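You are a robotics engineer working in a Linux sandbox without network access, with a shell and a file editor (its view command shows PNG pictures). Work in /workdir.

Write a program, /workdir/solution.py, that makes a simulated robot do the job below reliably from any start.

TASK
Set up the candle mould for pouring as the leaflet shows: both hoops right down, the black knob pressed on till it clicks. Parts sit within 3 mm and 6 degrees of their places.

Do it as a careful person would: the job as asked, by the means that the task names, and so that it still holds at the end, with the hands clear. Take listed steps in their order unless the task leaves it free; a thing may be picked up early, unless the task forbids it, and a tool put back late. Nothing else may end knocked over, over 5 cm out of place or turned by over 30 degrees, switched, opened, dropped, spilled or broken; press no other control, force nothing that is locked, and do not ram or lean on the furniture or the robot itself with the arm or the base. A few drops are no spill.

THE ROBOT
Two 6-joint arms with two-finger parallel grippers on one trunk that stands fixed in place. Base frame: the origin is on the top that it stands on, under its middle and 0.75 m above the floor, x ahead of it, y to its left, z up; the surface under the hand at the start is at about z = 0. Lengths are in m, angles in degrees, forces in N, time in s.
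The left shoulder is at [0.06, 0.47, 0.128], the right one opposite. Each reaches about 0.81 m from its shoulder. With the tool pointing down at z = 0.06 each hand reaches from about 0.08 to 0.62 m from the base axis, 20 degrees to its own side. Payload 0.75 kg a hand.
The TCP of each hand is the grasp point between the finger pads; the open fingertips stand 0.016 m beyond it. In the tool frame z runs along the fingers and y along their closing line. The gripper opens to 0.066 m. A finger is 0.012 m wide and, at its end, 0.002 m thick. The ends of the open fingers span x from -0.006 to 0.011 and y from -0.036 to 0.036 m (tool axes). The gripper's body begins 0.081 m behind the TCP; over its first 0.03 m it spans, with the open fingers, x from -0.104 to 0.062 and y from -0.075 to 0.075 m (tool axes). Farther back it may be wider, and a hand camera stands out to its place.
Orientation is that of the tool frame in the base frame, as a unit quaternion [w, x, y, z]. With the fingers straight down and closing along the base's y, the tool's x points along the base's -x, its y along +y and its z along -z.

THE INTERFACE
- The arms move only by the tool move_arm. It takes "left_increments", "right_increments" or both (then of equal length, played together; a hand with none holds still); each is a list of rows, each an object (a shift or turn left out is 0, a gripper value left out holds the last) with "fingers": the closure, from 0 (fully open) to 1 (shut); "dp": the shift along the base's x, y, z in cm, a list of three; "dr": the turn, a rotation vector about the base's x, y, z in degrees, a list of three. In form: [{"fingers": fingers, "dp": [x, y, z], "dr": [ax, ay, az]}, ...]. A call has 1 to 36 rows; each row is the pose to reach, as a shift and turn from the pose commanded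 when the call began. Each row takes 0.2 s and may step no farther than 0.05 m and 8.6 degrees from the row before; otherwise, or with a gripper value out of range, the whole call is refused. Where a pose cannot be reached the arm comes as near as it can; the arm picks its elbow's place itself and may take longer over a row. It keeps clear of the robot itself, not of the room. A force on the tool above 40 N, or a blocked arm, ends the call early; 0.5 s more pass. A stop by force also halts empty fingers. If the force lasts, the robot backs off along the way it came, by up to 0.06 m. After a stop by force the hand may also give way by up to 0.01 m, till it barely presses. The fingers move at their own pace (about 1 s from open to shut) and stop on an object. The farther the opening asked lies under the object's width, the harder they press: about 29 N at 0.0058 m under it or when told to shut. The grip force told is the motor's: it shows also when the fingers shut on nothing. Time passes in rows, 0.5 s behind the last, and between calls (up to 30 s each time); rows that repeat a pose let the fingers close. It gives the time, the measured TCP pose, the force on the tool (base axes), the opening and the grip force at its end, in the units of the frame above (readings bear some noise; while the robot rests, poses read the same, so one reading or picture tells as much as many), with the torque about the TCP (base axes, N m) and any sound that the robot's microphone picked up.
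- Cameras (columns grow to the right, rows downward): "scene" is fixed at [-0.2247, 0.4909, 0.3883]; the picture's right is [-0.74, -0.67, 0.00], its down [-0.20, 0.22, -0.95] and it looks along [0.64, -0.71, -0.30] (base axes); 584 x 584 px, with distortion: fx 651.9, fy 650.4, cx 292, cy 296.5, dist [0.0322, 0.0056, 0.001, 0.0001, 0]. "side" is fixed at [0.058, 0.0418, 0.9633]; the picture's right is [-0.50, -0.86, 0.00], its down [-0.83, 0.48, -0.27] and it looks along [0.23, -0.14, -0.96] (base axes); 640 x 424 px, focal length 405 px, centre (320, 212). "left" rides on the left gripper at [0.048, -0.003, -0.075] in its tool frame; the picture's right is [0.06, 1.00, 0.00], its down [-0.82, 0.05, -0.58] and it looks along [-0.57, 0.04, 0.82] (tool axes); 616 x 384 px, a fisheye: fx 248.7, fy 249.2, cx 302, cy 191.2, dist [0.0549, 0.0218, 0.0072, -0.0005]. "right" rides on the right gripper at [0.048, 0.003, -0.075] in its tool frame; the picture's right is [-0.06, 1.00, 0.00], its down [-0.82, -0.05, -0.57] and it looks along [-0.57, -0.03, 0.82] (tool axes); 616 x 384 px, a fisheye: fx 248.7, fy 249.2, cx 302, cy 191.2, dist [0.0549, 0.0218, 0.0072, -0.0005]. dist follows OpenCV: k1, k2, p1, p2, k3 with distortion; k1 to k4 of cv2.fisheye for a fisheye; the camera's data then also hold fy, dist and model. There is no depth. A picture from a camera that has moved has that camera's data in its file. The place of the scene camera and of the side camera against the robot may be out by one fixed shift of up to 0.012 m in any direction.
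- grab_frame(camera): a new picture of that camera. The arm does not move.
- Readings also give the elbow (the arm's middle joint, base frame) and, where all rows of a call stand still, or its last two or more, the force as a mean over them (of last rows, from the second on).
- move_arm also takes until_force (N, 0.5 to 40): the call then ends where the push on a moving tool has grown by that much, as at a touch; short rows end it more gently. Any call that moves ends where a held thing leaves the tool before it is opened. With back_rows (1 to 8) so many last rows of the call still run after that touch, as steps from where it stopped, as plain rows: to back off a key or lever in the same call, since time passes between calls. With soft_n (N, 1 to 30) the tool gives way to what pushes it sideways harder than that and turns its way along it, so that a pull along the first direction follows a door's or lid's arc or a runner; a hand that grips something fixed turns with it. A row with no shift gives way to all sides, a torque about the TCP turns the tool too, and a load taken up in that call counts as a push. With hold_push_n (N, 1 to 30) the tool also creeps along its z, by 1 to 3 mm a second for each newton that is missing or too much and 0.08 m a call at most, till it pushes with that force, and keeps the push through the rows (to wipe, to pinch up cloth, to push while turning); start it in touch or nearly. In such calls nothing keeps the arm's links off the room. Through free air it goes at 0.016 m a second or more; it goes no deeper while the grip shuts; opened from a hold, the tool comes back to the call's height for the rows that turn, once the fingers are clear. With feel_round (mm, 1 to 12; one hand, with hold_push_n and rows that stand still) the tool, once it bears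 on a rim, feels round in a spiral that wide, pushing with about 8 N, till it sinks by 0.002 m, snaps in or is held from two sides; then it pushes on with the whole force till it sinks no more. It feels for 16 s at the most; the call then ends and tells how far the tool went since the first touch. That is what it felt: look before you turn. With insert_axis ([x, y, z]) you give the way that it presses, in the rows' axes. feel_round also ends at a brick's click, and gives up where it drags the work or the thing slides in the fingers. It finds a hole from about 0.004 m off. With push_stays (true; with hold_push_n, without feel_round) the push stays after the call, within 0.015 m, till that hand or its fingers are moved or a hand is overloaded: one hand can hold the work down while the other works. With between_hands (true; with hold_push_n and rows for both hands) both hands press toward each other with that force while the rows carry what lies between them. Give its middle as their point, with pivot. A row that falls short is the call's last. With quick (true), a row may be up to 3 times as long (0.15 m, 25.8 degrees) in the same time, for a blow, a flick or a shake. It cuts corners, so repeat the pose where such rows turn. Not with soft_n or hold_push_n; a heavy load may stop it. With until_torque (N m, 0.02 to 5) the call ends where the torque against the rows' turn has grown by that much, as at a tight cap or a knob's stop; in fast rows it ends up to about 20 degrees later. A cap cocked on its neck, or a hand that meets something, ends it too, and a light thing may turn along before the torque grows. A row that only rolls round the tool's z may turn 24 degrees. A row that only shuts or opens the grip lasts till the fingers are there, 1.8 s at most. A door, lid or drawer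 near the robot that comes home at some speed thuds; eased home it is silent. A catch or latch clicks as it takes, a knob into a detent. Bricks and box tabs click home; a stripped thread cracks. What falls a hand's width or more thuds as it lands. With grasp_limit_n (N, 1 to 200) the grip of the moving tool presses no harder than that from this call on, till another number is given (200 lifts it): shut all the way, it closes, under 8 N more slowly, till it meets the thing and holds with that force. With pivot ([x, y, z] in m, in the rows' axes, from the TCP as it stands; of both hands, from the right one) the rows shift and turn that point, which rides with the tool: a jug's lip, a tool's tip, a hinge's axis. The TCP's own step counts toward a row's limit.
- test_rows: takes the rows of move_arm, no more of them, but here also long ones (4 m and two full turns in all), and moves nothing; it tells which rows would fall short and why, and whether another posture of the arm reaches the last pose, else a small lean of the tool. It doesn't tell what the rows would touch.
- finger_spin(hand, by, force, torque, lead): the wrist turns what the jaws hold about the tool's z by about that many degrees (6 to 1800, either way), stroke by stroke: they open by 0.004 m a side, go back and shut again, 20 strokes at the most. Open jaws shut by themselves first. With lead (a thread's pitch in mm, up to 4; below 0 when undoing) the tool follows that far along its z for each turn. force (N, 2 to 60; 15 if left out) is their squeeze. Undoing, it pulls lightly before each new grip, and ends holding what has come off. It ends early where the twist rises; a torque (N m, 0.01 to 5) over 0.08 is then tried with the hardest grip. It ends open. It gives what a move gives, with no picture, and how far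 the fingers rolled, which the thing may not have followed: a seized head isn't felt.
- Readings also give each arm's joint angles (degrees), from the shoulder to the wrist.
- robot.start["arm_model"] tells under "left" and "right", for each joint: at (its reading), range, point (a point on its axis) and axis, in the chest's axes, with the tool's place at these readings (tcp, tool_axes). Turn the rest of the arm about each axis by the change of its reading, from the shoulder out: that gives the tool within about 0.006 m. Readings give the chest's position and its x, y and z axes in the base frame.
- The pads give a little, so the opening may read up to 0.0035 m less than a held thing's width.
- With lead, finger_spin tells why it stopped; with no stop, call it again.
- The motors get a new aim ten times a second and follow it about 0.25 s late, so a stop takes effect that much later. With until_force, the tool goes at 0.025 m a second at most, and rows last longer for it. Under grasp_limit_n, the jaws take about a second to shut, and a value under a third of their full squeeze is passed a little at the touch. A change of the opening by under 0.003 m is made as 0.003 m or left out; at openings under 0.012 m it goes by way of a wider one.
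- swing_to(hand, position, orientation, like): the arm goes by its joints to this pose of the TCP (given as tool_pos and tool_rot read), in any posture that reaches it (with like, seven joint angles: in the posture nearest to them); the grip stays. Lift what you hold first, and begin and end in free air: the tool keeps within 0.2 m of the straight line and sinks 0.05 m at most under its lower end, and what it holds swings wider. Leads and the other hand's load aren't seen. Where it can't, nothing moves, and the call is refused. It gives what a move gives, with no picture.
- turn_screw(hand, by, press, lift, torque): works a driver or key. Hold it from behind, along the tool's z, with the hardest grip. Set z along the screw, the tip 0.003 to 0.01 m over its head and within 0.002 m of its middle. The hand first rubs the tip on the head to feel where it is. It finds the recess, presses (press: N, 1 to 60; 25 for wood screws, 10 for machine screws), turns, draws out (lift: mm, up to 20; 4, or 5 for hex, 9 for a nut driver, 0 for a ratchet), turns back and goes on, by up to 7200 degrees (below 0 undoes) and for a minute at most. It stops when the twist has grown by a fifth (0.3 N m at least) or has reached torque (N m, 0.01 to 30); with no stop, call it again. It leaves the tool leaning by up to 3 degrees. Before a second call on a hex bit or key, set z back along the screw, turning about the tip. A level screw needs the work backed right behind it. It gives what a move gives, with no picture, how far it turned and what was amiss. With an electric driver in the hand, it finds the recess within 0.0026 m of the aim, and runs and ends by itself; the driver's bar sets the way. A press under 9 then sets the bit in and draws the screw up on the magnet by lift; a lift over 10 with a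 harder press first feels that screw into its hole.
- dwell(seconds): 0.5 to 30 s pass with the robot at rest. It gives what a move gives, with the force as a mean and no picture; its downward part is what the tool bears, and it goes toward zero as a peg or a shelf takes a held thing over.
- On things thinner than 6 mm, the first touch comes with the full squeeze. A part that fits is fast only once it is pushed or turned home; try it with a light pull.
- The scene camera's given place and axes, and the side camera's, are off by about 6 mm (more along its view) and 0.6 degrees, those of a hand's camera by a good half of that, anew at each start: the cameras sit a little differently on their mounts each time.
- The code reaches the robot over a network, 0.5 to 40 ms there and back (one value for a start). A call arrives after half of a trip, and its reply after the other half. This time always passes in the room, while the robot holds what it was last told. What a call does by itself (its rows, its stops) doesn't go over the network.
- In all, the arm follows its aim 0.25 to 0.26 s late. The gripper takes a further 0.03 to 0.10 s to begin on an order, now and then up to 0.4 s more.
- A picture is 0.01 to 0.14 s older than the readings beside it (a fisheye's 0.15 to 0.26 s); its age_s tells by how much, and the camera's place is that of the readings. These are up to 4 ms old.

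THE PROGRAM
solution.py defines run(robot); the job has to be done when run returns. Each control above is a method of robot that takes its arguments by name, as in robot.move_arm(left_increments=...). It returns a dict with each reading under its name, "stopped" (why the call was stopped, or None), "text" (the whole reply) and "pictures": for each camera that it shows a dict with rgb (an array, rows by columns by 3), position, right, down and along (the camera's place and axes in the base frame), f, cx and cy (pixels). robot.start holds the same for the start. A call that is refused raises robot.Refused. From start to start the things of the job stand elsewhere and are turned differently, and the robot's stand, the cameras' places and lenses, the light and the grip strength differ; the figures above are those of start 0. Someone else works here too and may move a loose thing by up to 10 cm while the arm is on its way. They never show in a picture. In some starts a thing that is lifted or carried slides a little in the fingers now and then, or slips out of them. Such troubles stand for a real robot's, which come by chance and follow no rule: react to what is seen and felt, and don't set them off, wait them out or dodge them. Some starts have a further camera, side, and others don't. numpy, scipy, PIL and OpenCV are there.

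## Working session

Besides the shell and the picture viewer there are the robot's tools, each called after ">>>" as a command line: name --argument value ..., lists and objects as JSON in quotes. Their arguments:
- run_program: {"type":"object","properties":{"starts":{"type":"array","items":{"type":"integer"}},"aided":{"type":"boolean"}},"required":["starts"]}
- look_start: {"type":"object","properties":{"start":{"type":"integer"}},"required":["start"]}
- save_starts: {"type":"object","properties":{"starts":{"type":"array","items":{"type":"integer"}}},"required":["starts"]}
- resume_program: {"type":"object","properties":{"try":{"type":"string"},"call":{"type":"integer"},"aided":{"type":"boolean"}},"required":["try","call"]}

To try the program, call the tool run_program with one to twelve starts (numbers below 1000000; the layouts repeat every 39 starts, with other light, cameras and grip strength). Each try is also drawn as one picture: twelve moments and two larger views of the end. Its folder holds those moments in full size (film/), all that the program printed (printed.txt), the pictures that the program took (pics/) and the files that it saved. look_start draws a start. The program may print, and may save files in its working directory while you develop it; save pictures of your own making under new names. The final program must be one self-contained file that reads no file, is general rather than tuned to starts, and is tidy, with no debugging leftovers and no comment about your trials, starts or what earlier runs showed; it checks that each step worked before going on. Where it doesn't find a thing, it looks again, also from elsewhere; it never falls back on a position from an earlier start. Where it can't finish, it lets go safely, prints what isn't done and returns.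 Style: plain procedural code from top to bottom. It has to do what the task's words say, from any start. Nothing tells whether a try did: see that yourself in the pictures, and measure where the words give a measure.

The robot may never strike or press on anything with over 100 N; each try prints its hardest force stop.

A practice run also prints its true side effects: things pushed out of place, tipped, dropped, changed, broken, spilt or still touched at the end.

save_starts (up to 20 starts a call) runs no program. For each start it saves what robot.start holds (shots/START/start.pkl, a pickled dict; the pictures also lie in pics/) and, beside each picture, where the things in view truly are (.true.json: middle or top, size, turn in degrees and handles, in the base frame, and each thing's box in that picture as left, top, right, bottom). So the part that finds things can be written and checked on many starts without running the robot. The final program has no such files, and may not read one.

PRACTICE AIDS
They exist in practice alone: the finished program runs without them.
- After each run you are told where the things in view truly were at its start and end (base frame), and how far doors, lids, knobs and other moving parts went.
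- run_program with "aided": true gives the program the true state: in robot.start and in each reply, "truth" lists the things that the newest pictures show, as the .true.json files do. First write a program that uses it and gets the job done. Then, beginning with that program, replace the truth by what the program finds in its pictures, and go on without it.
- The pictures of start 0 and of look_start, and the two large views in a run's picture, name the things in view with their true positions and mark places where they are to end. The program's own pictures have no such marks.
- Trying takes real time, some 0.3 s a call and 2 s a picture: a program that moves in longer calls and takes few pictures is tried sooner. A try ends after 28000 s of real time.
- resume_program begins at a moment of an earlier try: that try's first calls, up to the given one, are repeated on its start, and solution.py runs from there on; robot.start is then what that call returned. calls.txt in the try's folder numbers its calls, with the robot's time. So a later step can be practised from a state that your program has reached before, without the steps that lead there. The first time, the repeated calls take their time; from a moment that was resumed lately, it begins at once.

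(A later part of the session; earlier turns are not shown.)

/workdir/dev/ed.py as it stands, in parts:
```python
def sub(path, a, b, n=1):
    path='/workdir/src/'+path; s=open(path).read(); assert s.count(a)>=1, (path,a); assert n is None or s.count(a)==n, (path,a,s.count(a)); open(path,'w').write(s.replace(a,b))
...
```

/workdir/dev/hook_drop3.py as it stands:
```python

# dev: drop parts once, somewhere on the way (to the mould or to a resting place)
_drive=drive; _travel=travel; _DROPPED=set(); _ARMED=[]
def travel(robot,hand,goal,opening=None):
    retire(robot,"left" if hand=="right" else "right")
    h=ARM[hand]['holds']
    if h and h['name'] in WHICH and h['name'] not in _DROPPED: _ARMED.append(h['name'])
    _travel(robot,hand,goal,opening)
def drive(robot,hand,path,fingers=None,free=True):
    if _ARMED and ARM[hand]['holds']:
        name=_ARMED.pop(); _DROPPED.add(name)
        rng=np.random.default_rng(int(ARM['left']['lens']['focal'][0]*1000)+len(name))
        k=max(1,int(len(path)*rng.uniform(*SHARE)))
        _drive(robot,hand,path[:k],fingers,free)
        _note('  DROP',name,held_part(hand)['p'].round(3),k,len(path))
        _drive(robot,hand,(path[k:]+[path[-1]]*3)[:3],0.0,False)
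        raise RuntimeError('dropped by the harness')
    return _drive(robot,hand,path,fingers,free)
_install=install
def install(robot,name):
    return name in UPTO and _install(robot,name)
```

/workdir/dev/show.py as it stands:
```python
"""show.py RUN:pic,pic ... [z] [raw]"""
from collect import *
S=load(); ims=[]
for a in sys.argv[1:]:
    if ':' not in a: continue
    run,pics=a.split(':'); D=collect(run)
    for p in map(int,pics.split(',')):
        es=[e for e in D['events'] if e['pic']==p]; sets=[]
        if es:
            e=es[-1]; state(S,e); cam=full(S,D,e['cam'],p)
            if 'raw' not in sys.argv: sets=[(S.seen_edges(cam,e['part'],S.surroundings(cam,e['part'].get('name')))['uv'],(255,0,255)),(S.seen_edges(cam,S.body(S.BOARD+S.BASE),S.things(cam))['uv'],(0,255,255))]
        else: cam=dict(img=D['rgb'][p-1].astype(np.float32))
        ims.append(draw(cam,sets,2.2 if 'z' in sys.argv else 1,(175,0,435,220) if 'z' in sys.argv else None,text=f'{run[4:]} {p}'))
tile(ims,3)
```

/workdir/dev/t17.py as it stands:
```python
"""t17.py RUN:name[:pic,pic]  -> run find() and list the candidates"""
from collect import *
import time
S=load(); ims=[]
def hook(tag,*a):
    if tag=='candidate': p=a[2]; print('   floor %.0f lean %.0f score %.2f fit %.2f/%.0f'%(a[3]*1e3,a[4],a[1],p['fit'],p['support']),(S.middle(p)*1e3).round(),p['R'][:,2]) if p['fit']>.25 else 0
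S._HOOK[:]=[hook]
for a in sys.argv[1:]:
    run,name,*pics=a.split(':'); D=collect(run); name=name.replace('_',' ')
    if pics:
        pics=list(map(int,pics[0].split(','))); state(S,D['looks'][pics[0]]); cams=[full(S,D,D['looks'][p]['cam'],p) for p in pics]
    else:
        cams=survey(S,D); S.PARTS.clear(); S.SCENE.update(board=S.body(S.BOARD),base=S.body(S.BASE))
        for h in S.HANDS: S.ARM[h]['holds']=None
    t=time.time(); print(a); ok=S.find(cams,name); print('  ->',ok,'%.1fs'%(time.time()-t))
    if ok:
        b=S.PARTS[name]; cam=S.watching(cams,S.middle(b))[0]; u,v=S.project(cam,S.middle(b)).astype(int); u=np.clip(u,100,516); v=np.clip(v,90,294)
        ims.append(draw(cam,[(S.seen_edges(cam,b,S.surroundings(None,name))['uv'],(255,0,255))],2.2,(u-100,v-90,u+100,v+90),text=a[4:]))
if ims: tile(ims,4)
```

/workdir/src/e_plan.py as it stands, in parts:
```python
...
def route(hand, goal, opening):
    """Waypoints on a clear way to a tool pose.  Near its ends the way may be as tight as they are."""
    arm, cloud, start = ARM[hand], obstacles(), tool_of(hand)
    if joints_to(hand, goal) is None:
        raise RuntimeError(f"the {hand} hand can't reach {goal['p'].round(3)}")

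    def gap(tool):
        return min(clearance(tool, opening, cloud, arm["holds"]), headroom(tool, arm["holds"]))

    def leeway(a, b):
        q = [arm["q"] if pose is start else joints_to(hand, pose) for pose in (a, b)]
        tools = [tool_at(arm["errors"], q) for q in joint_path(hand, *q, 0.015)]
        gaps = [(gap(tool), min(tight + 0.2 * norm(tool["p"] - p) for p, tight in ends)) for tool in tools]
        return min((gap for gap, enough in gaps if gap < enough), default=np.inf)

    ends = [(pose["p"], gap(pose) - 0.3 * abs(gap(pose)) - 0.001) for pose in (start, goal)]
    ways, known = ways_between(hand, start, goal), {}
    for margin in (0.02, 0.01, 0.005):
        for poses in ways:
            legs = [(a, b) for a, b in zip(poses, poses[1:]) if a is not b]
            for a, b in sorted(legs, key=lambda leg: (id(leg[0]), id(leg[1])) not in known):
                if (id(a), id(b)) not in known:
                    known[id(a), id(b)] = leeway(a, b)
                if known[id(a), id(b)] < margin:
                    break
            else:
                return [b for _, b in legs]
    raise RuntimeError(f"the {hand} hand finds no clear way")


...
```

```bash
cd /workdir; python3 - <<'E'
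import sys; sys.path.insert(0,'dev')
from ed import sub
sub('e_plan.py','for margin in (0.02, 0.01, 0.005):','for margin in (0.02, 0.01, 0.005, 0.002):')
E
./build.sh; (cd dev; python3 t26.py 13,0); cat dev/hook_drop3.py >> solution.py; echo 'WHICH=("first half","bar","knob"); UPTO=tuple(KINDS); SHARE=(0.15,1.0)' >> solution.py; python3 -m py_compile solution.py && echo ok
```

```text
1 1
ok
```

>>> run_program --starts '[163,189,190,191,192,193,194,195,196,197]'

```text
start 163: the program ran to its end; ended at 510 s after 167 calls; force stops 0; side effects: none; picture: runs/030_start163/film.png
truly, at the start (base frame, m): wick pin middle [0.487, 0.064, 0.087], turned 136.0 degrees; mould half middle [0.257, -0.131, 0.059], turned 175.0 degrees; mould half middle [0.224, 0.03, 0.059], turned 82.0 degrees; large hoop middle [0.303, -0.223, 0.017], turned 61.0 degrees; small hoop middle [0.243, -0.35, 0.017], turned -18.0 degrees; pouring collar middle [0.468, -0.222, 0.023], turned 100.0 degrees; centring bar middle [0.47, -0.398, 0.016], turned 124.0 degrees; wick knob middle [0.485, 0.149, 0.02], turned -12.0 degrees; tea towel middle [0.421, 0.5, 0.003], its own corners [[0.536, 0.667, 0.001], [0.531, 0.665, 0.003], [0.532, 0.659, 0.004], [0.532, 0.654, 0.006]], 26% lying open; mould base middle [0.365, -0.115, 0.022], turned -90.0 degrees; mould kit board middle [0.385, -0.115, 0.011], turned -90.0 degrees
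truly, at the end (base frame, m): wick pin middle [0.365, -0.115, 0.093], turned 30.0 degrees; mould half middle [0.259, -0.132, 0.059], turned 174.0 degrees; mould half middle [0.19, -0.117, 0.018], turned 180.0 degrees; large hoop middle [0.303, -0.223, 0.017], turned 61.0 degrees; small hoop middle [0.243, -0.35, 0.017], turned -18.0 degrees; pouring collar middle [0.468, -0.222, 0.023], turned 100.0 degrees; centring bar middle [0.47, -0.398, 0.016], turned 124.0 degrees; wick knob middle [0.485, 0.149, 0.02], turned -12.0 degrees; tea towel middle [0.421, 0.5, 0.003], its own corners [[0.536, 0.667, 0.001], [0.531, 0.665, 0.003], [0.532, 0.659, 0.004], [0.532, 0.654, 0.006]], 26% lying open
[63] first half: dropped by the harness
[94] first half: it isn't on the board; it may have fallen onto the mould
[98] first half: it isn't on the mould
[130] first half: it isn't on the board; it may have fallen onto the mould
[134] first half: it isn't on the mould
[166] first half: it is nowhere to be seen
[167] Not done: first half, second half, large hoop, small hoop, collar, bar, knob

start 189: the program ran to its end; ended at 499 s after 162 calls; force stops 0; side effects: none; picture: runs/030_start189/film.png
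truly, at the start (base frame, m): wick pin middle [0.483, -0.155, 0.087], turned 139.0 degrees; mould half middle [0.232, 0.012, 0.059], turned -144.0 degrees; mould half middle [0.299, 0.028, 0.059], turned 18.0 degrees; large hoop middle [0.256, -0.248, 0.017], turned -160.0 degrees; small hoop middle [0.247, -0.396, 0.017], turned 160.0 degrees; pouring collar middle [0.514, -0.249, 0.023], turned -84.0 degrees; centring bar middle [0.374, -0.445, 0.016], turned -137.0 degrees; wick knob middle [0.468, 0.122, 0.02], turned -114.0 degrees; tea towel middle [0.422, 0.45, 0.003], its own corners [[0.536, 0.617, 0.001], [0.531, 0.615, 0.003], [0.532, 0.608, 0.004], [0.532, 0.604, 0.006]], 26% lying open; mould base middle [0.365, -0.165, 0.022], turned -90.0 degrees; mould kit board middle [0.385, -0.165, 0.011], turned -90.0 degrees; mould leaflet middle [0.67, -0.165, 0.133], turned -90.0 degrees
truly, at the end (base frame, m): wick pin middle [0.365, -0.165, 0.093], turned 140.0 degrees; mould half middle [0.197, -0.008, 0.017], turned -27.0 degrees; mould half middle [0.299, 0.028, 0.059], turned 19.0 degrees; large hoop middle [0.256, -0.248, 0.017], turned -160.0 degrees; small hoop middle [0.247, -0.396, 0.017], turned 161.0 degrees; pouring collar middle [0.514, -0.249, 0.023], turned -84.0 degrees; centring bar middle [0.374, -0.445, 0.016], turned -137.0 degrees; wick knob middle [0.468, 0.122, 0.02], turned -114.0 degrees; tea towel middle [0.422, 0.45, 0.003], its own corners [[0.536, 0.617, 0.001], [0.531, 0.615, 0.003], [0.532, 0.608, 0.004], [0.532, 0.604, 0.006]], 26% lying open; mould base middle [0.365, -0.165, 0.022], turned -90.0 degrees; mould kit board middle [0.385, -0.165, 0.011], turned -90.0 degrees
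[55] first half: the right arm was stopped: stopped in row 5 (right hand): the held thing left the tool; 
[89] first half: it isn't on the board; it may have fallen onto the mould
[93] first half: it isn't on the mould
[125] first half: it isn't on the board; it may have fallen onto the mould
[129] first half: it isn't on the mould
[161] first half: it is nowhere to be seen
[162] Not done: first half, second half, large hoop, small hoop, collar, bar, knob

start 190: the program ran to its end; ended at 726 s after 309 calls; force stops 0; side effects: none; picture: runs/030_start190/film.png
truly, at the start (base frame, m): wick pin middle [0.473, -0.091, 0.087], turned -162.0 degrees; mould half middle [0.251, -0.075, 0.059], turned 119.0 degrees; mould half middle [0.279, 0.181, 0.059], turned 0.0 degrees; large hoop middle [0.27, -0.239, 0.017], turned -145.0 degrees; small hoop middle [0.276, -0.357, 0.017], turned -170.0 degrees; pouring collar middle [0.491, 0.082, 0.023], turned 172.0 degrees; centring bar middle [0.449, -0.395, 0.016], turned -115.0 degrees; wick knob middle [0.405, 0.149, 0.02], turned 166.0 degrees; mould base middle [0.365, -0.115, 0.022], turned -90.0 degrees; mould kit board middle [0.385, -0.115, 0.011], turned -90.0 degrees; mould leaflet middle [0.67, -0.115, 0.133], turned -90.0 degrees
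truly, at the end (base frame, m): wick pin middle [0.365, -0.115, 0.093], turned -160.0 degrees; mould half middle [0.366, -0.126, 0.075], turned -90.0 degrees; mould half middle [0.366, -0.103, 0.075], turned 90.0 degrees; large hoop middle [0.366, -0.115, 0.043], turned -147.0 degrees; small hoop middle [0.365, -0.114, 0.095], turned -157.0 degrees; pouring collar middle [0.366, -0.114, 0.127], turned 172.0 degrees; centring bar middle [0.365, -0.115, 0.148], turned -90.0 degrees; wick knob middle [0.365, -0.115, 0.168], turned 141.0 degrees; tea towel middle [0.422, 0.5, 0.003], its own corners [[0.536, 0.667, 0.001], [0.531, 0.665, 0.003], [0.532, 0.658, 0.004], [0.532, 0.654, 0.006]], 26% lying open
[58] first half: dropped by the harness
[219] bar: dropped by the harness
[236] bar: it has swung in the fingers
[277] knob: dropped by the harness
[309] The mould is set up.

start 191: the program ran to its end; ended at 396 s after 146 calls; force stops 0; side effects: none; picture: runs/030_start191/film.png
truly, at the start (base frame, m): wick pin middle [0.485, -0.016, 0.087], turned 8.0 degrees; mould half middle [0.328, 0.062, 0.059], turned -93.0 degrees; mould half middle [0.256, -0.072, 0.059], turned 92.0 degrees; large hoop middle [0.307, -0.303, 0.017], turned -112.0 degrees; small hoop middle [0.302, -0.424, 0.017], turned -27.0 degrees; pouring collar middle [0.484, -0.106, 0.023], turned 50.0 degrees; centring bar middle [0.467, -0.392, 0.016], turned -125.0 degrees; wick knob middle [0.387, 0.122, 0.02], turned -81.0 degrees; tea towel middle [0.421, 0.5, 0.003], its own corners [[0.536, 0.667, 0.001], [0.531, 0.665, 0.003], [0.532, 0.659, 0.004], [0.532, 0.654, 0.006]], 26% lying open; mould base middle [0.365, -0.115, 0.022], turned -90.0 degrees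; mould kit board middle [0.385, -0.115, 0.011], turned -90.0 degrees
truly, at the end (base frame, m): wick pin middle [0.365, -0.115, 0.093], turned 2.0 degrees; mould half middle [0.328, 0.062, 0.059], turned -93.0 degrees; mould half middle [0.505, -0.351, 0.02], turned -157.0 degrees; large hoop middle [0.307, -0.303, 0.017], turned -112.0 degrees; small hoop middle [0.302, -0.424, 0.017], turned -27.0 degrees; pouring collar middle [0.484, -0.106, 0.023], turned 50.0 degrees; centring bar middle [0.467, -0.392, 0.016], turned -125.0 degrees; wick knob middle [0.387, 0.122, 0.02], turned -81.0 degrees; tea towel middle [0.421, 0.5, 0.003], its own corners [[0.536, 0.667, 0.001], [0.531, 0.665, 0.003], [0.532, 0.659, 0.004], [0.532, 0.654, 0.006]], 26% lying open
[29] pin: the right hand can't reach [0.133 0.111 0.106]
[64] first half: dropped by the harness
[110] first half: the right arm was stopped: stopped in row 9 (right hand): the held thing left the tool; 
[117] first half: neither hand can get at it
[121] first half: neither hand can get at it
[125] first half: neither hand can get at it
[129] first half: neither hand can get at it
[133] first half: neither hand can get at it
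[137] first half: neither hand can get at it
[141] first half: neither hand can get at it
[146] Not done: first half, second half, large hoop, small hoop, collar, bar, knob

start 192: the program ran to its end; ended at 712 s after 299 calls; force stops 0; side effects: none; picture: runs/030_start192/film.png
truly, at the start (base frame, m): wick pin middle [0.379, -0.268, 0.087], turned 180.0 degrees; mould half middle [0.26, 0.09, 0.059], turned 34.0 degrees; mould half middle [0.25, 0.023, 0.059], turned 91.0 degrees; large hoop middle [0.301, -0.218, 0.017], turned 76.0 degrees; small hoop middle [0.304, -0.387, 0.017], turned 85.0 degrees; pouring collar middle [0.497, -0.236, 0.023], turned -62.0 degrees; centring bar middle [0.475, -0.394, 0.016], turned -113.0 degrees; wick knob middle [0.464, 0.172, 0.02], turned -149.0 degrees; tea towel middle [0.421, 0.5, 0.003], its own corners [[0.536, 0.667, 0.001], [0.531, 0.665, 0.003], [0.532, 0.659, 0.004], [0.532, 0.654, 0.006]], 26% lying open; mould base middle [0.365, -0.115, 0.022], turned -90.0 degrees; mould kit board middle [0.385, -0.115, 0.011], turned -90.0 degrees
truly, at the end (base frame, m): wick pin middle [0.365, -0.115, 0.093], turned -166.0 degrees; mould half middle [0.365, -0.126, 0.075], turned -91.0 degrees; mould half middle [0.365, -0.103, 0.075], turned 90.0 degrees; large hoop middle [0.365, -0.115, 0.043], turned -146.0 degrees; small hoop middle [0.365, -0.115, 0.095], turned 113.0 degrees; pouring collar middle [0.365, -0.115, 0.127], turned -16.0 degrees; centring bar middle [0.365, -0.115, 0.148], turned -90.0 degrees; wick knob middle [0.365, -0.115, 0.168], turned -167.0 degrees; tea towel middle [0.421, 0.5, 0.003], its own corners [[0.536, 0.667, 0.001], [0.531, 0.665, 0.003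], [0.532, 0.659, 0.004], [0.532, 0.654, 0.006]], 26% lying open
[71] first half: dropped by the harness
[176] small hoop: it isn't where it was
[232] bar: dropped by the harness
[270] knob: dropped by the harness
[299] The mould is set up.

start 193: the program ran to its end; ended at 905 s after 362 calls; force stops 0; side effects: none; picture: runs/030_start193/film.png
truly, at the start (base frame, m): wick pin middle [0.362, -0.024, 0.087], turned 100.0 degrees; mould half middle [0.229, 0.077, 0.059], turned 121.0 degrees; mould half middle [0.278, 0.149, 0.059], turned 87.0 degrees; large hoop middle [0.248, -0.179, 0.017], turned 83.0 degrees; small hoop middle [0.322, -0.296, 0.017], turned 138.0 degrees; pouring collar middle [0.484, -0.064, 0.023], turned 61.0 degrees; centring bar middle [0.442, -0.36, 0.016], turned 88.0 degrees; wick knob middle [0.358, 0.158, 0.02], turned 14.0 degrees; tea towel middle [0.422, 0.5, 0.003], its own corners [[0.536, 0.667, 0.001], [0.531, 0.665, 0.003], [0.532, 0.658, 0.004], [0.532, 0.654, 0.006]], 26% lying open; mould base middle [0.365, -0.115, 0.022], turned -90.0 degrees; mould kit board middle [0.385, -0.115, 0.011], turned -90.0 degrees; mould leaflet middle [0.67, -0.115, 0.133], turned -90.0 degrees
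truly, at the end (base frame, m): wick pin middle [0.365, -0.115, 0.093], turned 86.0 degrees; mould half middle [0.365, -0.104, 0.075], turned 89.0 degrees; mould half middle [0.365, -0.126, 0.075], turned -91.0 degrees; large hoop middle [0.365, -0.115, 0.043], turned 36.0 degrees; small hoop middle [0.365, -0.115, 0.095], turned 169.0 degrees; pouring collar middle [0.365, -0.115, 0.127], turned 60.0 degrees; centring bar middle [0.365, -0.116, 0.148], turned -94.0 degrees; wick knob middle [0.365, -0.115, 0.168], turned -22.0 degrees; tea towel middle [0.422, 0.5, 0.003], its own corners [[0.536, 0.667, 0.001], [0.531, 0.665, 0.003], [0.532, 0.658, 0.004], [0.532, 0.654, 0.006]], 26% lying open
[54] first half: dropped by the harness
[84] first half: the right arm was stopped: stopped in row 5 (right hand): the held thing left the tool; 
[94] first half: it isn't where it was
[107] first half: it isn't where it was
[136] first half: it isn't where it was
[228] small hoop: it isn't where it was
[286] bar: dropped by the harness
[329] knob: dropped by the harness
[362] The mould is set up.

start 194: the program ran to its end; ended at 837 s after 339 calls; force stops 0; side effects: none; picture: runs/030_start194/film.png
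truly, at the start (base frame, m): wick pin middle [0.437, 0.104, 0.087], turned 81.0 degrees; mould half middle [0.233, 0.118, 0.059], turned -156.0 degrees; mould half middle [0.233, 0.049, 0.059], turned -140.0 degrees; large hoop middle [0.279, -0.243, 0.017], turned -168.0 degrees; small hoop middle [0.262, -0.326, 0.017], turned 117.0 degrees; pouring collar middle [0.438, -0.265, 0.023], turned -128.0 degrees; centring bar middle [0.384, -0.366, 0.02], turned 50.0 degrees; wick knob middle [0.465, 0.209, 0.02], turned -80.0 degrees; tea towel middle [0.422, 0.5, 0.003], its own corners [[0.536, 0.667, 0.001], [0.531, 0.665, 0.003], [0.532, 0.658, 0.004], [0.532, 0.654, 0.006]], 26% lying open; mould base middle [0.365, -0.115, 0.022], turned -90.0 degrees; mould kit board middle [0.385, -0.115, 0.011], turned -90.0 degrees
truly, at the end (base frame, m): wick pin middle [0.365, -0.115, 0.093], turned 166.0 degrees; mould half middle [0.365, -0.103, 0.075], turned 89.0 degrees; mould half middle [0.365, -0.127, 0.075], turned -90.0 degrees; large hoop middle [0.365, -0.115, 0.043], turned 177.0 degrees; small hoop middle [0.365, -0.115, 0.095], turned 135.0 degrees; pouring collar middle [0.365, -0.115, 0.127], turned -112.0 degrees; centring bar middle [0.365, -0.115, 0.148], turned -88.0 degrees; wick knob middle [0.365, -0.115, 0.168], turned -146.0 degrees; tea towel middle [0.422, 0.5, 0.003], its own corners [[0.536, 0.667, 0.001], [0.531, 0.665, 0.003], [0.532, 0.658, 0.004], [0.532, 0.654, 0.006]], 26% lying open
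[61] first half: dropped by the harness
[225] bar: dropped by the harness
[293] knob: dropped by the harness
[339] The mould is set up.

start 195: the program ran to its end; ended at 622 s after 274 calls; force stops 0; side effects: none; picture: runs/030_start195/film.png
truly, at the start (base frame, m): wick pin middle [0.486, -0.127, 0.087], turned 5.0 degrees; mould half middle [0.293, 0.003, 0.059], turned -43.0 degrees; mould half middle [0.254, 0.129, 0.059], turned -46.0 degrees; large hoop middle [0.222, -0.214, 0.017], turned 58.0 degrees; small hoop middle [0.319, -0.229, 0.017], turned 72.0 degrees; pouring collar middle [0.499, -0.246, 0.023], turned 115.0 degrees; centring bar middle [0.448, -0.342, 0.016], turned -111.0 degrees; wick knob middle [0.396, 0.182, 0.02], turned 13.0 degrees; mould base middle [0.365, -0.115, 0.022], turned -90.0 degrees; mould kit board middle [0.385, -0.115, 0.011], turned -90.0 degrees; mould leaflet middle [0.669, -0.105, 0.133], turned -91.0 degrees
truly, at the end (base frame, m): wick pin middle [0.365, -0.115, 0.093], turned 21.0 degrees; mould half middle [0.365, -0.103, 0.075], turned 90.0 degrees; mould half middle [0.365, -0.126, 0.075], turned -90.0 degrees; large hoop middle [0.365, -0.114, 0.043], turned 56.0 degrees; small hoop middle [0.365, -0.114, 0.095], turned 159.0 degrees; pouring collar middle [0.365, -0.115, 0.127], turned 160.0 degrees; centring bar middle [0.365, -0.114, 0.148], turned -91.0 degrees; wick knob middle [0.365, -0.115, 0.168], turned 0.0 degrees; tea towel middle [0.421, 0.5, 0.003], its own corners [[0.536, 0.667, 0.001], [0.531, 0.665, 0.003], [0.532, 0.659, 0.004], [0.532, 0.654, 0.006]], 26% lying open
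[53] first half: dropped by the harness
[198] bar: dropped by the harness
[237] knob: dropped by the harness
[247] knob: it isn't where it was
[274] The mould is set up.

start 196: the program ran to its end; ended at 917 s after 360 calls; force stops 0; side effects: none; picture: runs/030_start196/film.png
truly, at the start (base frame, m): wick pin middle [0.43, -0.009, 0.087], turned -45.0 degrees; mould half middle [0.286, 0.071, 0.059], turned -8.0 degrees; mould half middle [0.196, -0.203, 0.059], turned 141.0 degrees; large hoop middle [0.198, -0.299, 0.017], turned -140.0 degrees; small hoop middle [0.176, -0.39, 0.017], turned -95.0 degrees; pouring collar middle [0.436, -0.23, 0.023], turned -32.0 degrees; centring bar middle [0.436, -0.467, 0.016], turned -50.0 degrees; wick knob middle [0.407, 0.062, 0.02], turned -43.0 degrees; tea towel middle [0.372, 0.4, 0.003], its own corners [[0.486, 0.567, 0.001], [0.481, 0.565, 0.003], [0.482, 0.559, 0.004], [0.482, 0.554, 0.006]], 26% lying open; mould base middle [0.315, -0.215, 0.022], turned -90.0 degrees; mould kit board middle [0.335, -0.215, 0.011], turned -90.0 degrees; mould leaflet middle [0.62, -0.215, 0.133], turned -90.0 degrees; lantern kit board middle [0.525, -0.215, 0.662], turned -90.0 degrees
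truly, at the end (base frame, m): wick pin middle [0.315, -0.215, 0.093], turned -60.0 degrees; mould half middle [0.286, 0.071, 0.059], turned -8.0 degrees; mould half middle [0.155, -0.116, 0.018], turned 23.0 degrees; large hoop middle [0.198, -0.299, 0.017], turned -140.0 degrees; small hoop middle [0.176, -0.39, 0.017], turned -95.0 degrees; pouring collar middle [0.436, -0.23, 0.023], turned -32.0 degrees; centring bar middle [0.436, -0.467, 0.016], turned -50.0 degrees; wick knob middle [0.407, 0.062, 0.02], turned -43.0 degrees; tea towel middle [0.372, 0.4, 0.003], its own corners [[0.486, 0.567, 0.001], [0.481, 0.565, 0.003], [0.482, 0.559, 0.004], [0.482, 0.554, 0.006]], 26% lying open; ball finial middle [0.41, -0.26, 0.672], turned -90.0 degrees; pillar candle middle [0.41, -0.18, 0.695], turned -90.0 degrees; candle dish middle [0.41, -0.11, 0.666], turned -90.0 degrees; thumb nut middle [0.465, -0.335, 0.667], turned -90.0 degrees; thumb nut middle [0.465, -0.39, 0.667], turned -90.0 degrees; thumb nut middle [0.465, -0.445, 0.667], turned -90.0 degrees; thumb nut middle [0.465, -0.5, 0.667], turned -90.0 degrees
[54] first half: the right arm was stopped: stopped in row 6 (right hand): the held thing left the tool; 
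[69] first half: dropped by the harness
[88] first half: the fingers missed it
[106] first half: the fingers missed it
[124] first half: the fingers missed it
[142] first half: the fingers missed it
[162] first half: the fingers missed it
[181] first half: the fingers missed it
[235] first half: it isn't on the board; it may have fallen onto the mould
[241] first half: it isn't on the mould
[296] first half: it isn't on the board; it may have fallen onto the mould
[301] first half: it isn't on the mould
[358] first half: it is nowhere to be seen
[360] Not done: first half, second half, large hoop, small hoop, collar, bar, knob

start 197: the program ran to its end; ended at 795 s after 320 calls; force stops 0; side effects: none; picture: runs/030_start197/film.png
truly, at the start (base frame, m): wick pin middle [0.342, -0.077, 0.087], turned -175.0 degrees; mould half middle [0.263, -0.062, 0.059], turned -158.0 degrees; mould half middle [0.235, 0.039, 0.059], turned 13.0 degrees; large hoop middle [0.285, -0.3, 0.017], turned -175.0 degrees; small hoop middle [0.266, -0.425, 0.017], turned -177.0 degrees; pouring collar middle [0.428, -0.269, 0.023], turned -151.0 degrees; centring bar middle [0.365, -0.483, 0.016], turned 36.0 degrees; wick knob middle [0.436, 0.116, 0.02], turned 73.0 degrees; tea towel middle [0.422, 0.45, 0.003], its own corners [[0.536, 0.617, 0.001], [0.531, 0.615, 0.003], [0.532, 0.609, 0.004], [0.532, 0.604, 0.006]], 26% lying open; mould base middle [0.365, -0.165, 0.022], turned -90.0 degrees; mould kit board middle [0.385, -0.165, 0.011], turned -90.0 degrees
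truly, at the end (base frame, m): wick pin middle [0.365, -0.165, 0.093], turned -176.0 degrees; mould half middle [0.365, -0.176, 0.075], turned -90.0 degrees; mould half middle [0.365, -0.153, 0.075], turned 90.0 degrees; large hoop middle [0.365, -0.165, 0.043], turned 169.0 degrees; small hoop middle [0.365, -0.165, 0.095], turned -146.0 degrees; pouring collar middle [0.365, -0.165, 0.127], turned -61.0 degrees; centring bar middle [0.365, -0.166, 0.148], turned 89.0 degrees; wick knob middle [0.365, -0.165, 0.168], turned 41.0 degrees; tea towel middle [0.422, 0.45, 0.003], its own corners [[0.536, 0.617, 0.001], [0.531, 0.615, 0.003], [0.532, 0.609, 0.004], [0.532, 0.604, 0.006]], 26% lying open; mould base middle [0.365, -0.165, 0.022], turned -90.0 degrees; mould kit board middle [0.385, -0.165, 0.011], turned -90.0 degrees
[60] first half: dropped by the harness
[70] first half: it isn't where it was
[82] first half: it isn't where it was
[247] bar: dropped by the harness
[287] knob: dropped by the harness
[320] The mould is set up.
```

```bash
cd /workdir/dev; for s in 163 189 191 196; do echo "--- $s"; grep -v "settle\|register\|^== " ../runs/030_start$s/notes.txt | sed -n '/take first half/,$p' | cut -c1-140 | head -$([ $s = 196 -o $s = 191 ] && echo 30 || echo 7); grep "^== first" ../runs/030_start$s/notes.txt | head -4 | tr '\n' ' '; done; head -12 ../runs/030_start191/notes.txt | cut -c1-150
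```

```text
--- 163
  take first half 0.49 right tilt 0 open 56 pinch (8.0 0.0 90.0) (-144.0 134.6 10.9)
  fit pic17 first half 0.67/188 (-141.6 134.8 8.4) moved (2.4 0.2 -2.5) (0.1 -0.2 -1.8)
  fit pic18 first half 0.67/277 (-143.0 133.6 9.2) moved (-1.3 -1.3 0.8) (-0.3 0.1 0.2)
  shut 39.7
  DROP first half [-0.128  0.005  0.151] 24 51
!! first half: dropped by the harness
!! first half: it isn't on the board; it may have fallen onto the mould
== first half (call 52, pic 16) == first half (call 61, pic 18) == first half (call 63, pic 18) == first half (call 94, pic 32) --- 189
  take first half 0.12 right tilt 0 open 56 pinch (8.0 0.0 90.0) (-124.1 184.1 9.0)
  fit pic17 first half 0.56/139 (-123.7 184.5 8.2) moved (0.4 0.4 -0.8) (-0.0 -0.1 -0.6)
  fit pic18 first half 0.55/189 (-123.5 184.9 8.9) moved (0.1 0.4 0.7) (0.3 -0.1 0.5)
  shut 40.3
  call 55 ['stopped in row 5 (right hand): the held thing left the tool; the commanded pose is now the measured one']
!! first half: the right arm was stopped: stopped in row 5 (right hand): the held thing left the tool; the commanded pose is now the measure
!! first half: it isn't on the board; it may have fallen onto the mould
== first half (call 46, pic 16) == first half (call 55, pic 18) == first half (call 89, pic 32) == first half (call 93, pic 34) --- 191
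  take first half 0.51 right tilt 0 open 56 pinch (8.0 0.0 90.0) (-108.9 30.9 9.0)
  fit pic19 first half 0.70/171 (-109.0 31.3 8.0) moved (-0.1 0.4 -1.0) (-0.0 -0.1 -0.8)
  fit pic20 first half 0.70/262 (-109.2 31.4 8.8) moved (-0.2 0.1 0.8) (0.1 -0.0 -0.6)
  shut 39.4
  DROP first half [-0.111 -0.05   0.068] 23 50
!! first half: dropped by the harness
  take first half 16.78 right tilt 95 open 60 pinch (2.0 0.0 50.0) (-109.7 -43.1 30.3)
  fit pic23 first half 0.74/112 (-109.0 -43.0 30.3) moved (0.7 0.2 -0.0) (1.3 -0.1 0.3)
  fit pic24 first half 0.67/340 (-109.2 -43.1 31.0) moved (-0.2 -0.1 0.7) (-1.8 0.7 -0.5)
  shut 44.7
  held pic25 first half 0.66/304 at (-100.5 -71.7 51.7) change (0.8 0.2 -0.1) (0.8 0.3 0.3)
  foot put (-99.0 -69.5 31.9) [-0.4, 1.1, 1.9]
  take first half 7.10 right tilt 65 open 60 pinch (2.0 0.0 50.0) (-99.0 -69.5 31.9)
  fit pic26 first half 0.27/86 (-100.9 -69.7 32.5) moved (-1.9 -0.3 0.6) (-0.2 6.5 -1.9)
  fit pic27 first half 0.18/79 (-100.4 -70.1 32.1) moved (0.5 -0.3 -0.4) (0.3 2.7 0.3)
  shut 44.7
  held pic28 first half 0.73/301 at (162.9 -282.4 29.4) change (-0.3 -0.7 -0.9) (-0.4 0.4 -1.1)
  foot put (160.5 -280.7 9.1) [6.7, -1.8, 1.8]
  take first half 0.24 right tilt 0 open 56 pinch (8.0 0.0 90.0) (160.5 -280.7 9.0)
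  fit pic29 first half 0.57/133 (160.4 -281.0 8.3) moved (-0.1 -0.3 -0.7) (-0.2 0.1 1.3)
  fit pic30 first half 0.56/178 (160.3 -280.6 9.1) moved (-0.2 0.4 0.8) (0.1 0.0 -0.5)
  shut 40.5
  call 110 ['stopped in row 9 (right hand): the held thing left the tool; the commanded pose is now the measured one']
!! first half: the right arm was stopped: stopped in row 9 (right hand): the held thing left the tool; the commanded pose is now the measure
  take first half inf None None (167.1 -279.6 8.7)
!! first half: neither hand can get at it
  take first half inf None None (167.9 -278.2 5.4)
!! first half: neither hand can get at it
  take first half inf None None (168.0 -278.2 4.1)
!! first half: neither hand can get at it
== first half (call 54, pic 18) == first half (call 62, pic 20) == first half (call 64, pic 20) == first half (call 71, pic 22) --- 196
  take first half 0.36 right tilt 0 open 56 pinch (8.0 0.0 90.0) (-110.0 5.0 9.0)
  fit pic17 first half 0.53/127 (-109.8 4.8 8.5) moved (0.2 -0.2 -0.5) (0.0 -0.1 -2.4)
  fit pic18 first half 0.58/193 (-109.7 4.9 8.8) moved (0.1 0.0 0.3) (-0.1 -0.0 0.2)
  shut 40.3
  call 54 ['stopped in row 6 (right hand): the held thing left the tool; the commanded pose is now the measured one']
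!! first half: the right arm was stopped: stopped in row 6 (right hand): the held thing left the tool; the commanded pose is now the measure
  take first half 5.56 right tilt 55 open 60 pinch (2.0 0.0 50.0) (-103.7 -1.2 31.9)
  fit pic21 first half 0.67/224 (-102.7 -1.5 30.1) moved (1.0 -0.2 -1.9) (0.8 -0.1 -0.2)
  fit pic22 first half 0.70/326 (-103.0 -1.3 30.0) moved (-0.2 0.2 -0.1) (1.0 -0.8 0.0)
  shut 44.4
  DROP first half [-0.103  0.067  0.051] 14 30
!! first half: dropped by the harness
  take first half 7.78 right tilt 75 open 57 pinch (2.0 0.0 74.0) (-128.1 64.8 37.0)
  fit pic25 first half 0.70/106 (-128.4 64.7 37.0) moved (-0.3 -0.2 0.0) (0.9 -0.6 0.2)
  call 79 ["right hand out of reach, approached as far as the arm can: row 20 (row 20: the arm would meet the robot's body; short by 0.006 m
  call 80 ["right hand out of reach, approached as far as the arm can: row 13 (row 13: the arm would meet the robot's body; short by 0.007 m
  fit pic26 first half 0.80/147 (-127.7 64.6 36.4) moved (0.8 -0.1 -0.6) (-1.3 1.3 -0.4)
  shut 0.0
!! first half: the fingers missed it
  call 89 ['right hand out of reach, approached as far as the arm can: row 2 (row 2: joint 5 at its end (1 is at the shoulder); short by 0.0
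  call 91 ['right hand out of reach, approached as far as the arm can: row 1 (row 1: joint 5 at its end (1 is at the shoulder); short by 0.0
  take first half 7.24 right tilt 75 open 57 pinch (2.0 0.0 74.0) (-125.1 63.7 32.2)
  call 93 ['right hand out of reach, approached as far as the arm can: row 1 (row 1: joint 5 at its end (1 is at the shoulder); short by 0.0
  fit pic29 first half 0.75/93 (-124.4 63.1 32.2) moved (0.6 -0.6 0.1) (-1.4 1.0 -0.1)
  call 95 ['right hand out of reach, approached as far as the arm can: row 1 (row 1: joint 5 at its end (1 is at the shoulder); short by 0.0
  call 96 ['right hand out of reach, approached as far as the arm can: row 1 (row 1: joint 5 at its end (1 is at the shoulder); short by 0.0
  fit pic30 first half 0.73/104 (-125.2 64.7 32.3) moved (-0.8 1.6 0.0) (2.4 -2.2 -0.1)
  call 99 ['right hand out of reach, approached as far as the arm can: row 2 (row 2: joint 5 at its end (1 is at the shoulder); short by 0.0
  shut 0.0
!! first half: the fingers missed it
== first half (call 46, pic 16) == first half (call 54, pic 18) == first half (call 61, pic 20) == first half (call 67, pic 22)   register pic11 0.76/604 (-3.0 -0.3 -1.5)
== pin (call 25, pic 11)
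  take pin 1.01 right tilt 20 open 34 pinch (0.0 0.0 87.9) (119.7 99.1 9.1)
  register pic12 0.74/232 (-2.2 3.3 -2.6)
  fit pic12 pin 0.45/109 (119.7 101.8 8.3) moved (-0.0 2.7 -0.8) (0.1 -0.1 0.0)
  fit pic13 pin 0.57/217 (118.5 97.7 9.8) moved (-1.2 -4.1 1.5) (-7.5 7.9 0.0)
!! pin: the right hand can't reach [0.133 0.111 0.106]
== pin (call 29, pic 13)
  take pin 2.34 right tilt 40 open 34 pinch (0.0 0.0 72.5) (118.5 97.7 9.8)
  fit pic14 pin 0.47/126 (117.9 97.0 11.5) moved (-0.6 -0.7 1.7) (4.1 -4.4 0.0)
  fit pic15 pin 0.57/257 (118.1 97.2 11.0) moved (0.2 0.2 -0.5) (1.2 -1.1 -0.0)
  settle 2 (1.1 -0.2 0.4)
```

```bash
cd /workdir/dev; python3 show.py 030_start163:19,20,21 030_start189:19,20,21 030_start191:31,32 030_start196:26 raw; python3 t17.py 030_start163:first_half:19,20,21 030_start189:first_half:19,20,21 030_start191:first_half:31,32 2>&1 | cut -c1-120 > /tmp/o.txt; cat /tmp/o.txt;  python3 show.py 030_start163:19,20,21 030_start189:19,20,21 030_start191:31,32 030_start196:26 raw
```

```text
Still running in the background as job /tmp/bash_jobs.1000/dc487493b26b (pid 9448).
```

View /workdir/pics/m.png

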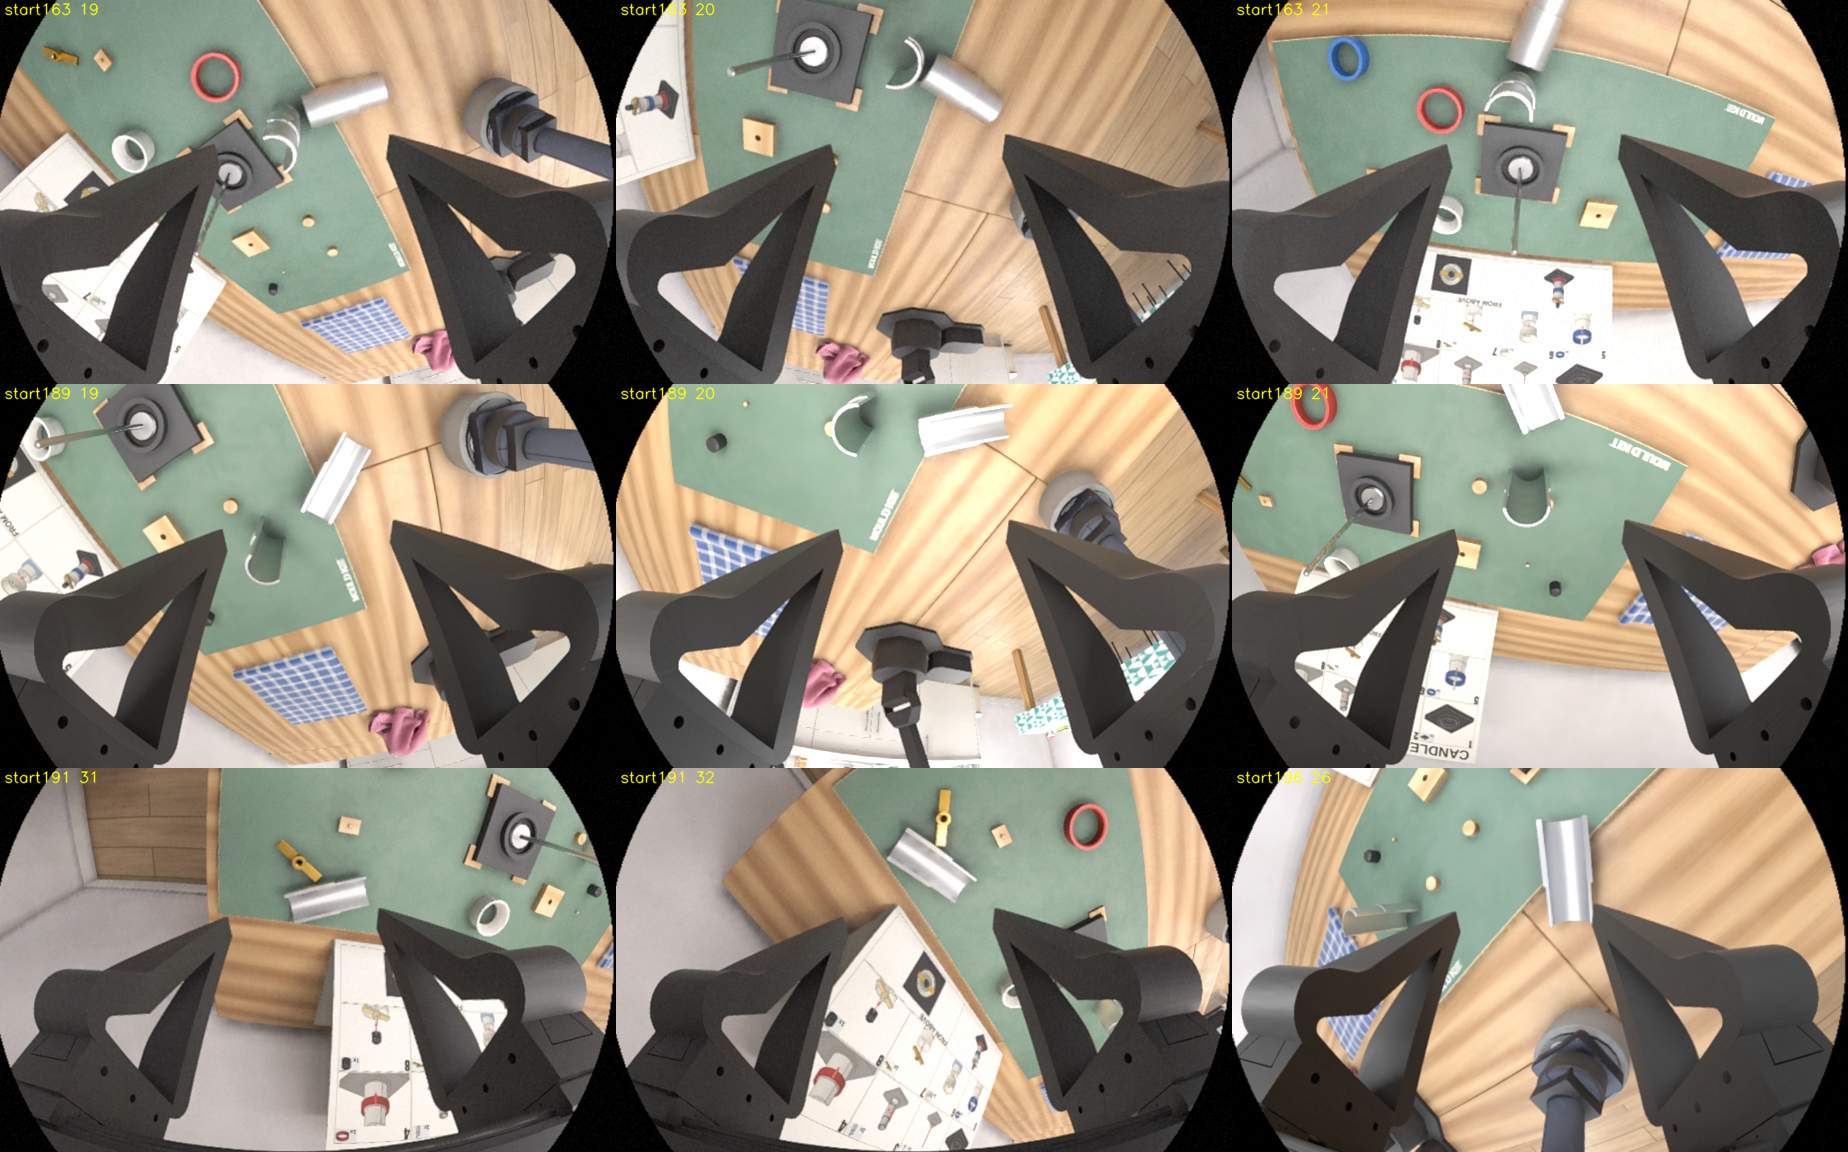

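```bash
cat /tmp/o.txt | tail -80; cd /workdir; wc -l src/*
```

```text
030_start163:first_half:19,20,21
   floor 25 lean 90 score 0.21 fit 0.27/140 [-37.  -2.  48.] [-0.02 -1.   -0.01]
   floor 25 lean 90 score 0.21 fit 0.28/144 [-37.  -1.  48.] [-0.    1.   -0.01]
   floor 0 lean -90 score 0.73 fit 0.27/77 [-177.   -7.    0.] [-0.98  0.21 -0.  ]
   floor 0 lean -90 score 0.38 fit 0.27/34 [-342.  126.   -0.] [ 0.5  -0.86  0.06]
  -> False 11.1s
030_start189:first_half:19,20,21
   floor 9 lean 90 score 0.26 fit 0.29/120 [-147.  127.   32.] [-0.78 -0.62 -0.  ]
   floor 9 lean -90 score 0.63 fit 0.26/77 [-165.  167.    9.] [-0.76 -0.66  0.  ]
   floor 25 lean 90 score 0.18 fit 0.33/104 [-40.   5.  44.] [-0.01 -1.    0.1 ]
   floor 25 lean 90 score 0.18 fit 0.25/83 [-42.   5.  48.] [-0.05  1.   -0.  ]
   floor 0 lean 0 score 0.39 fit 0.29/26 [-45. 397.  51.] [0.08 0.02 1.  ]
   floor 0 lean -90 score 0.85 fit 0.36/84 [-174.  163.   -0.] [-0.75 -0.66 -0.  ]
  -> False 10.9s
030_start191:first_half:31,32
   floor 9 lean 90 score 0.32 fit 0.28/38 [166.  -7.  32.] [ 0.02 -1.    0.01]
   floor 9 lean -90 score 0.89 fit 0.42/98 [ 147. -234.    9.] [-0.4   0.92  0.01]
   floor 9 lean -90 score 0.89 fit 0.35/86 [ 147. -234.    9.] [ 0.41 -0.91  0.  ]
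   floor 25 lean 90 score 0.24 fit 0.33/51 [  2. -51.  48.] [ 1.   -0.04 -0.  ]
   floor 25 lean 90 score 0.24 fit 0.26/40 [  2. -50.  48.] [-1.    0.05  0.  ]
   floor 25 lean -90 score 0.30 fit 0.34/44 [-29. -12.  22.] [-0.02 -1.   -0.04]
   floor 25 lean -90 score 0.30 fit 0.27/19 [-29.  -2.  25.] [-0.02  1.   -0.  ]
  -> True 6.1s
  260 src/a_shapes.py
  264 src/b_vision.py
  361 src/c_arms.py
  212 src/d_find.py
  342 src/e_plan.py
  390 src/f_do.py
   40 src/x_run.py
    4 src/x_survey.py
   52 src/z_dev.py
 1925 total
```

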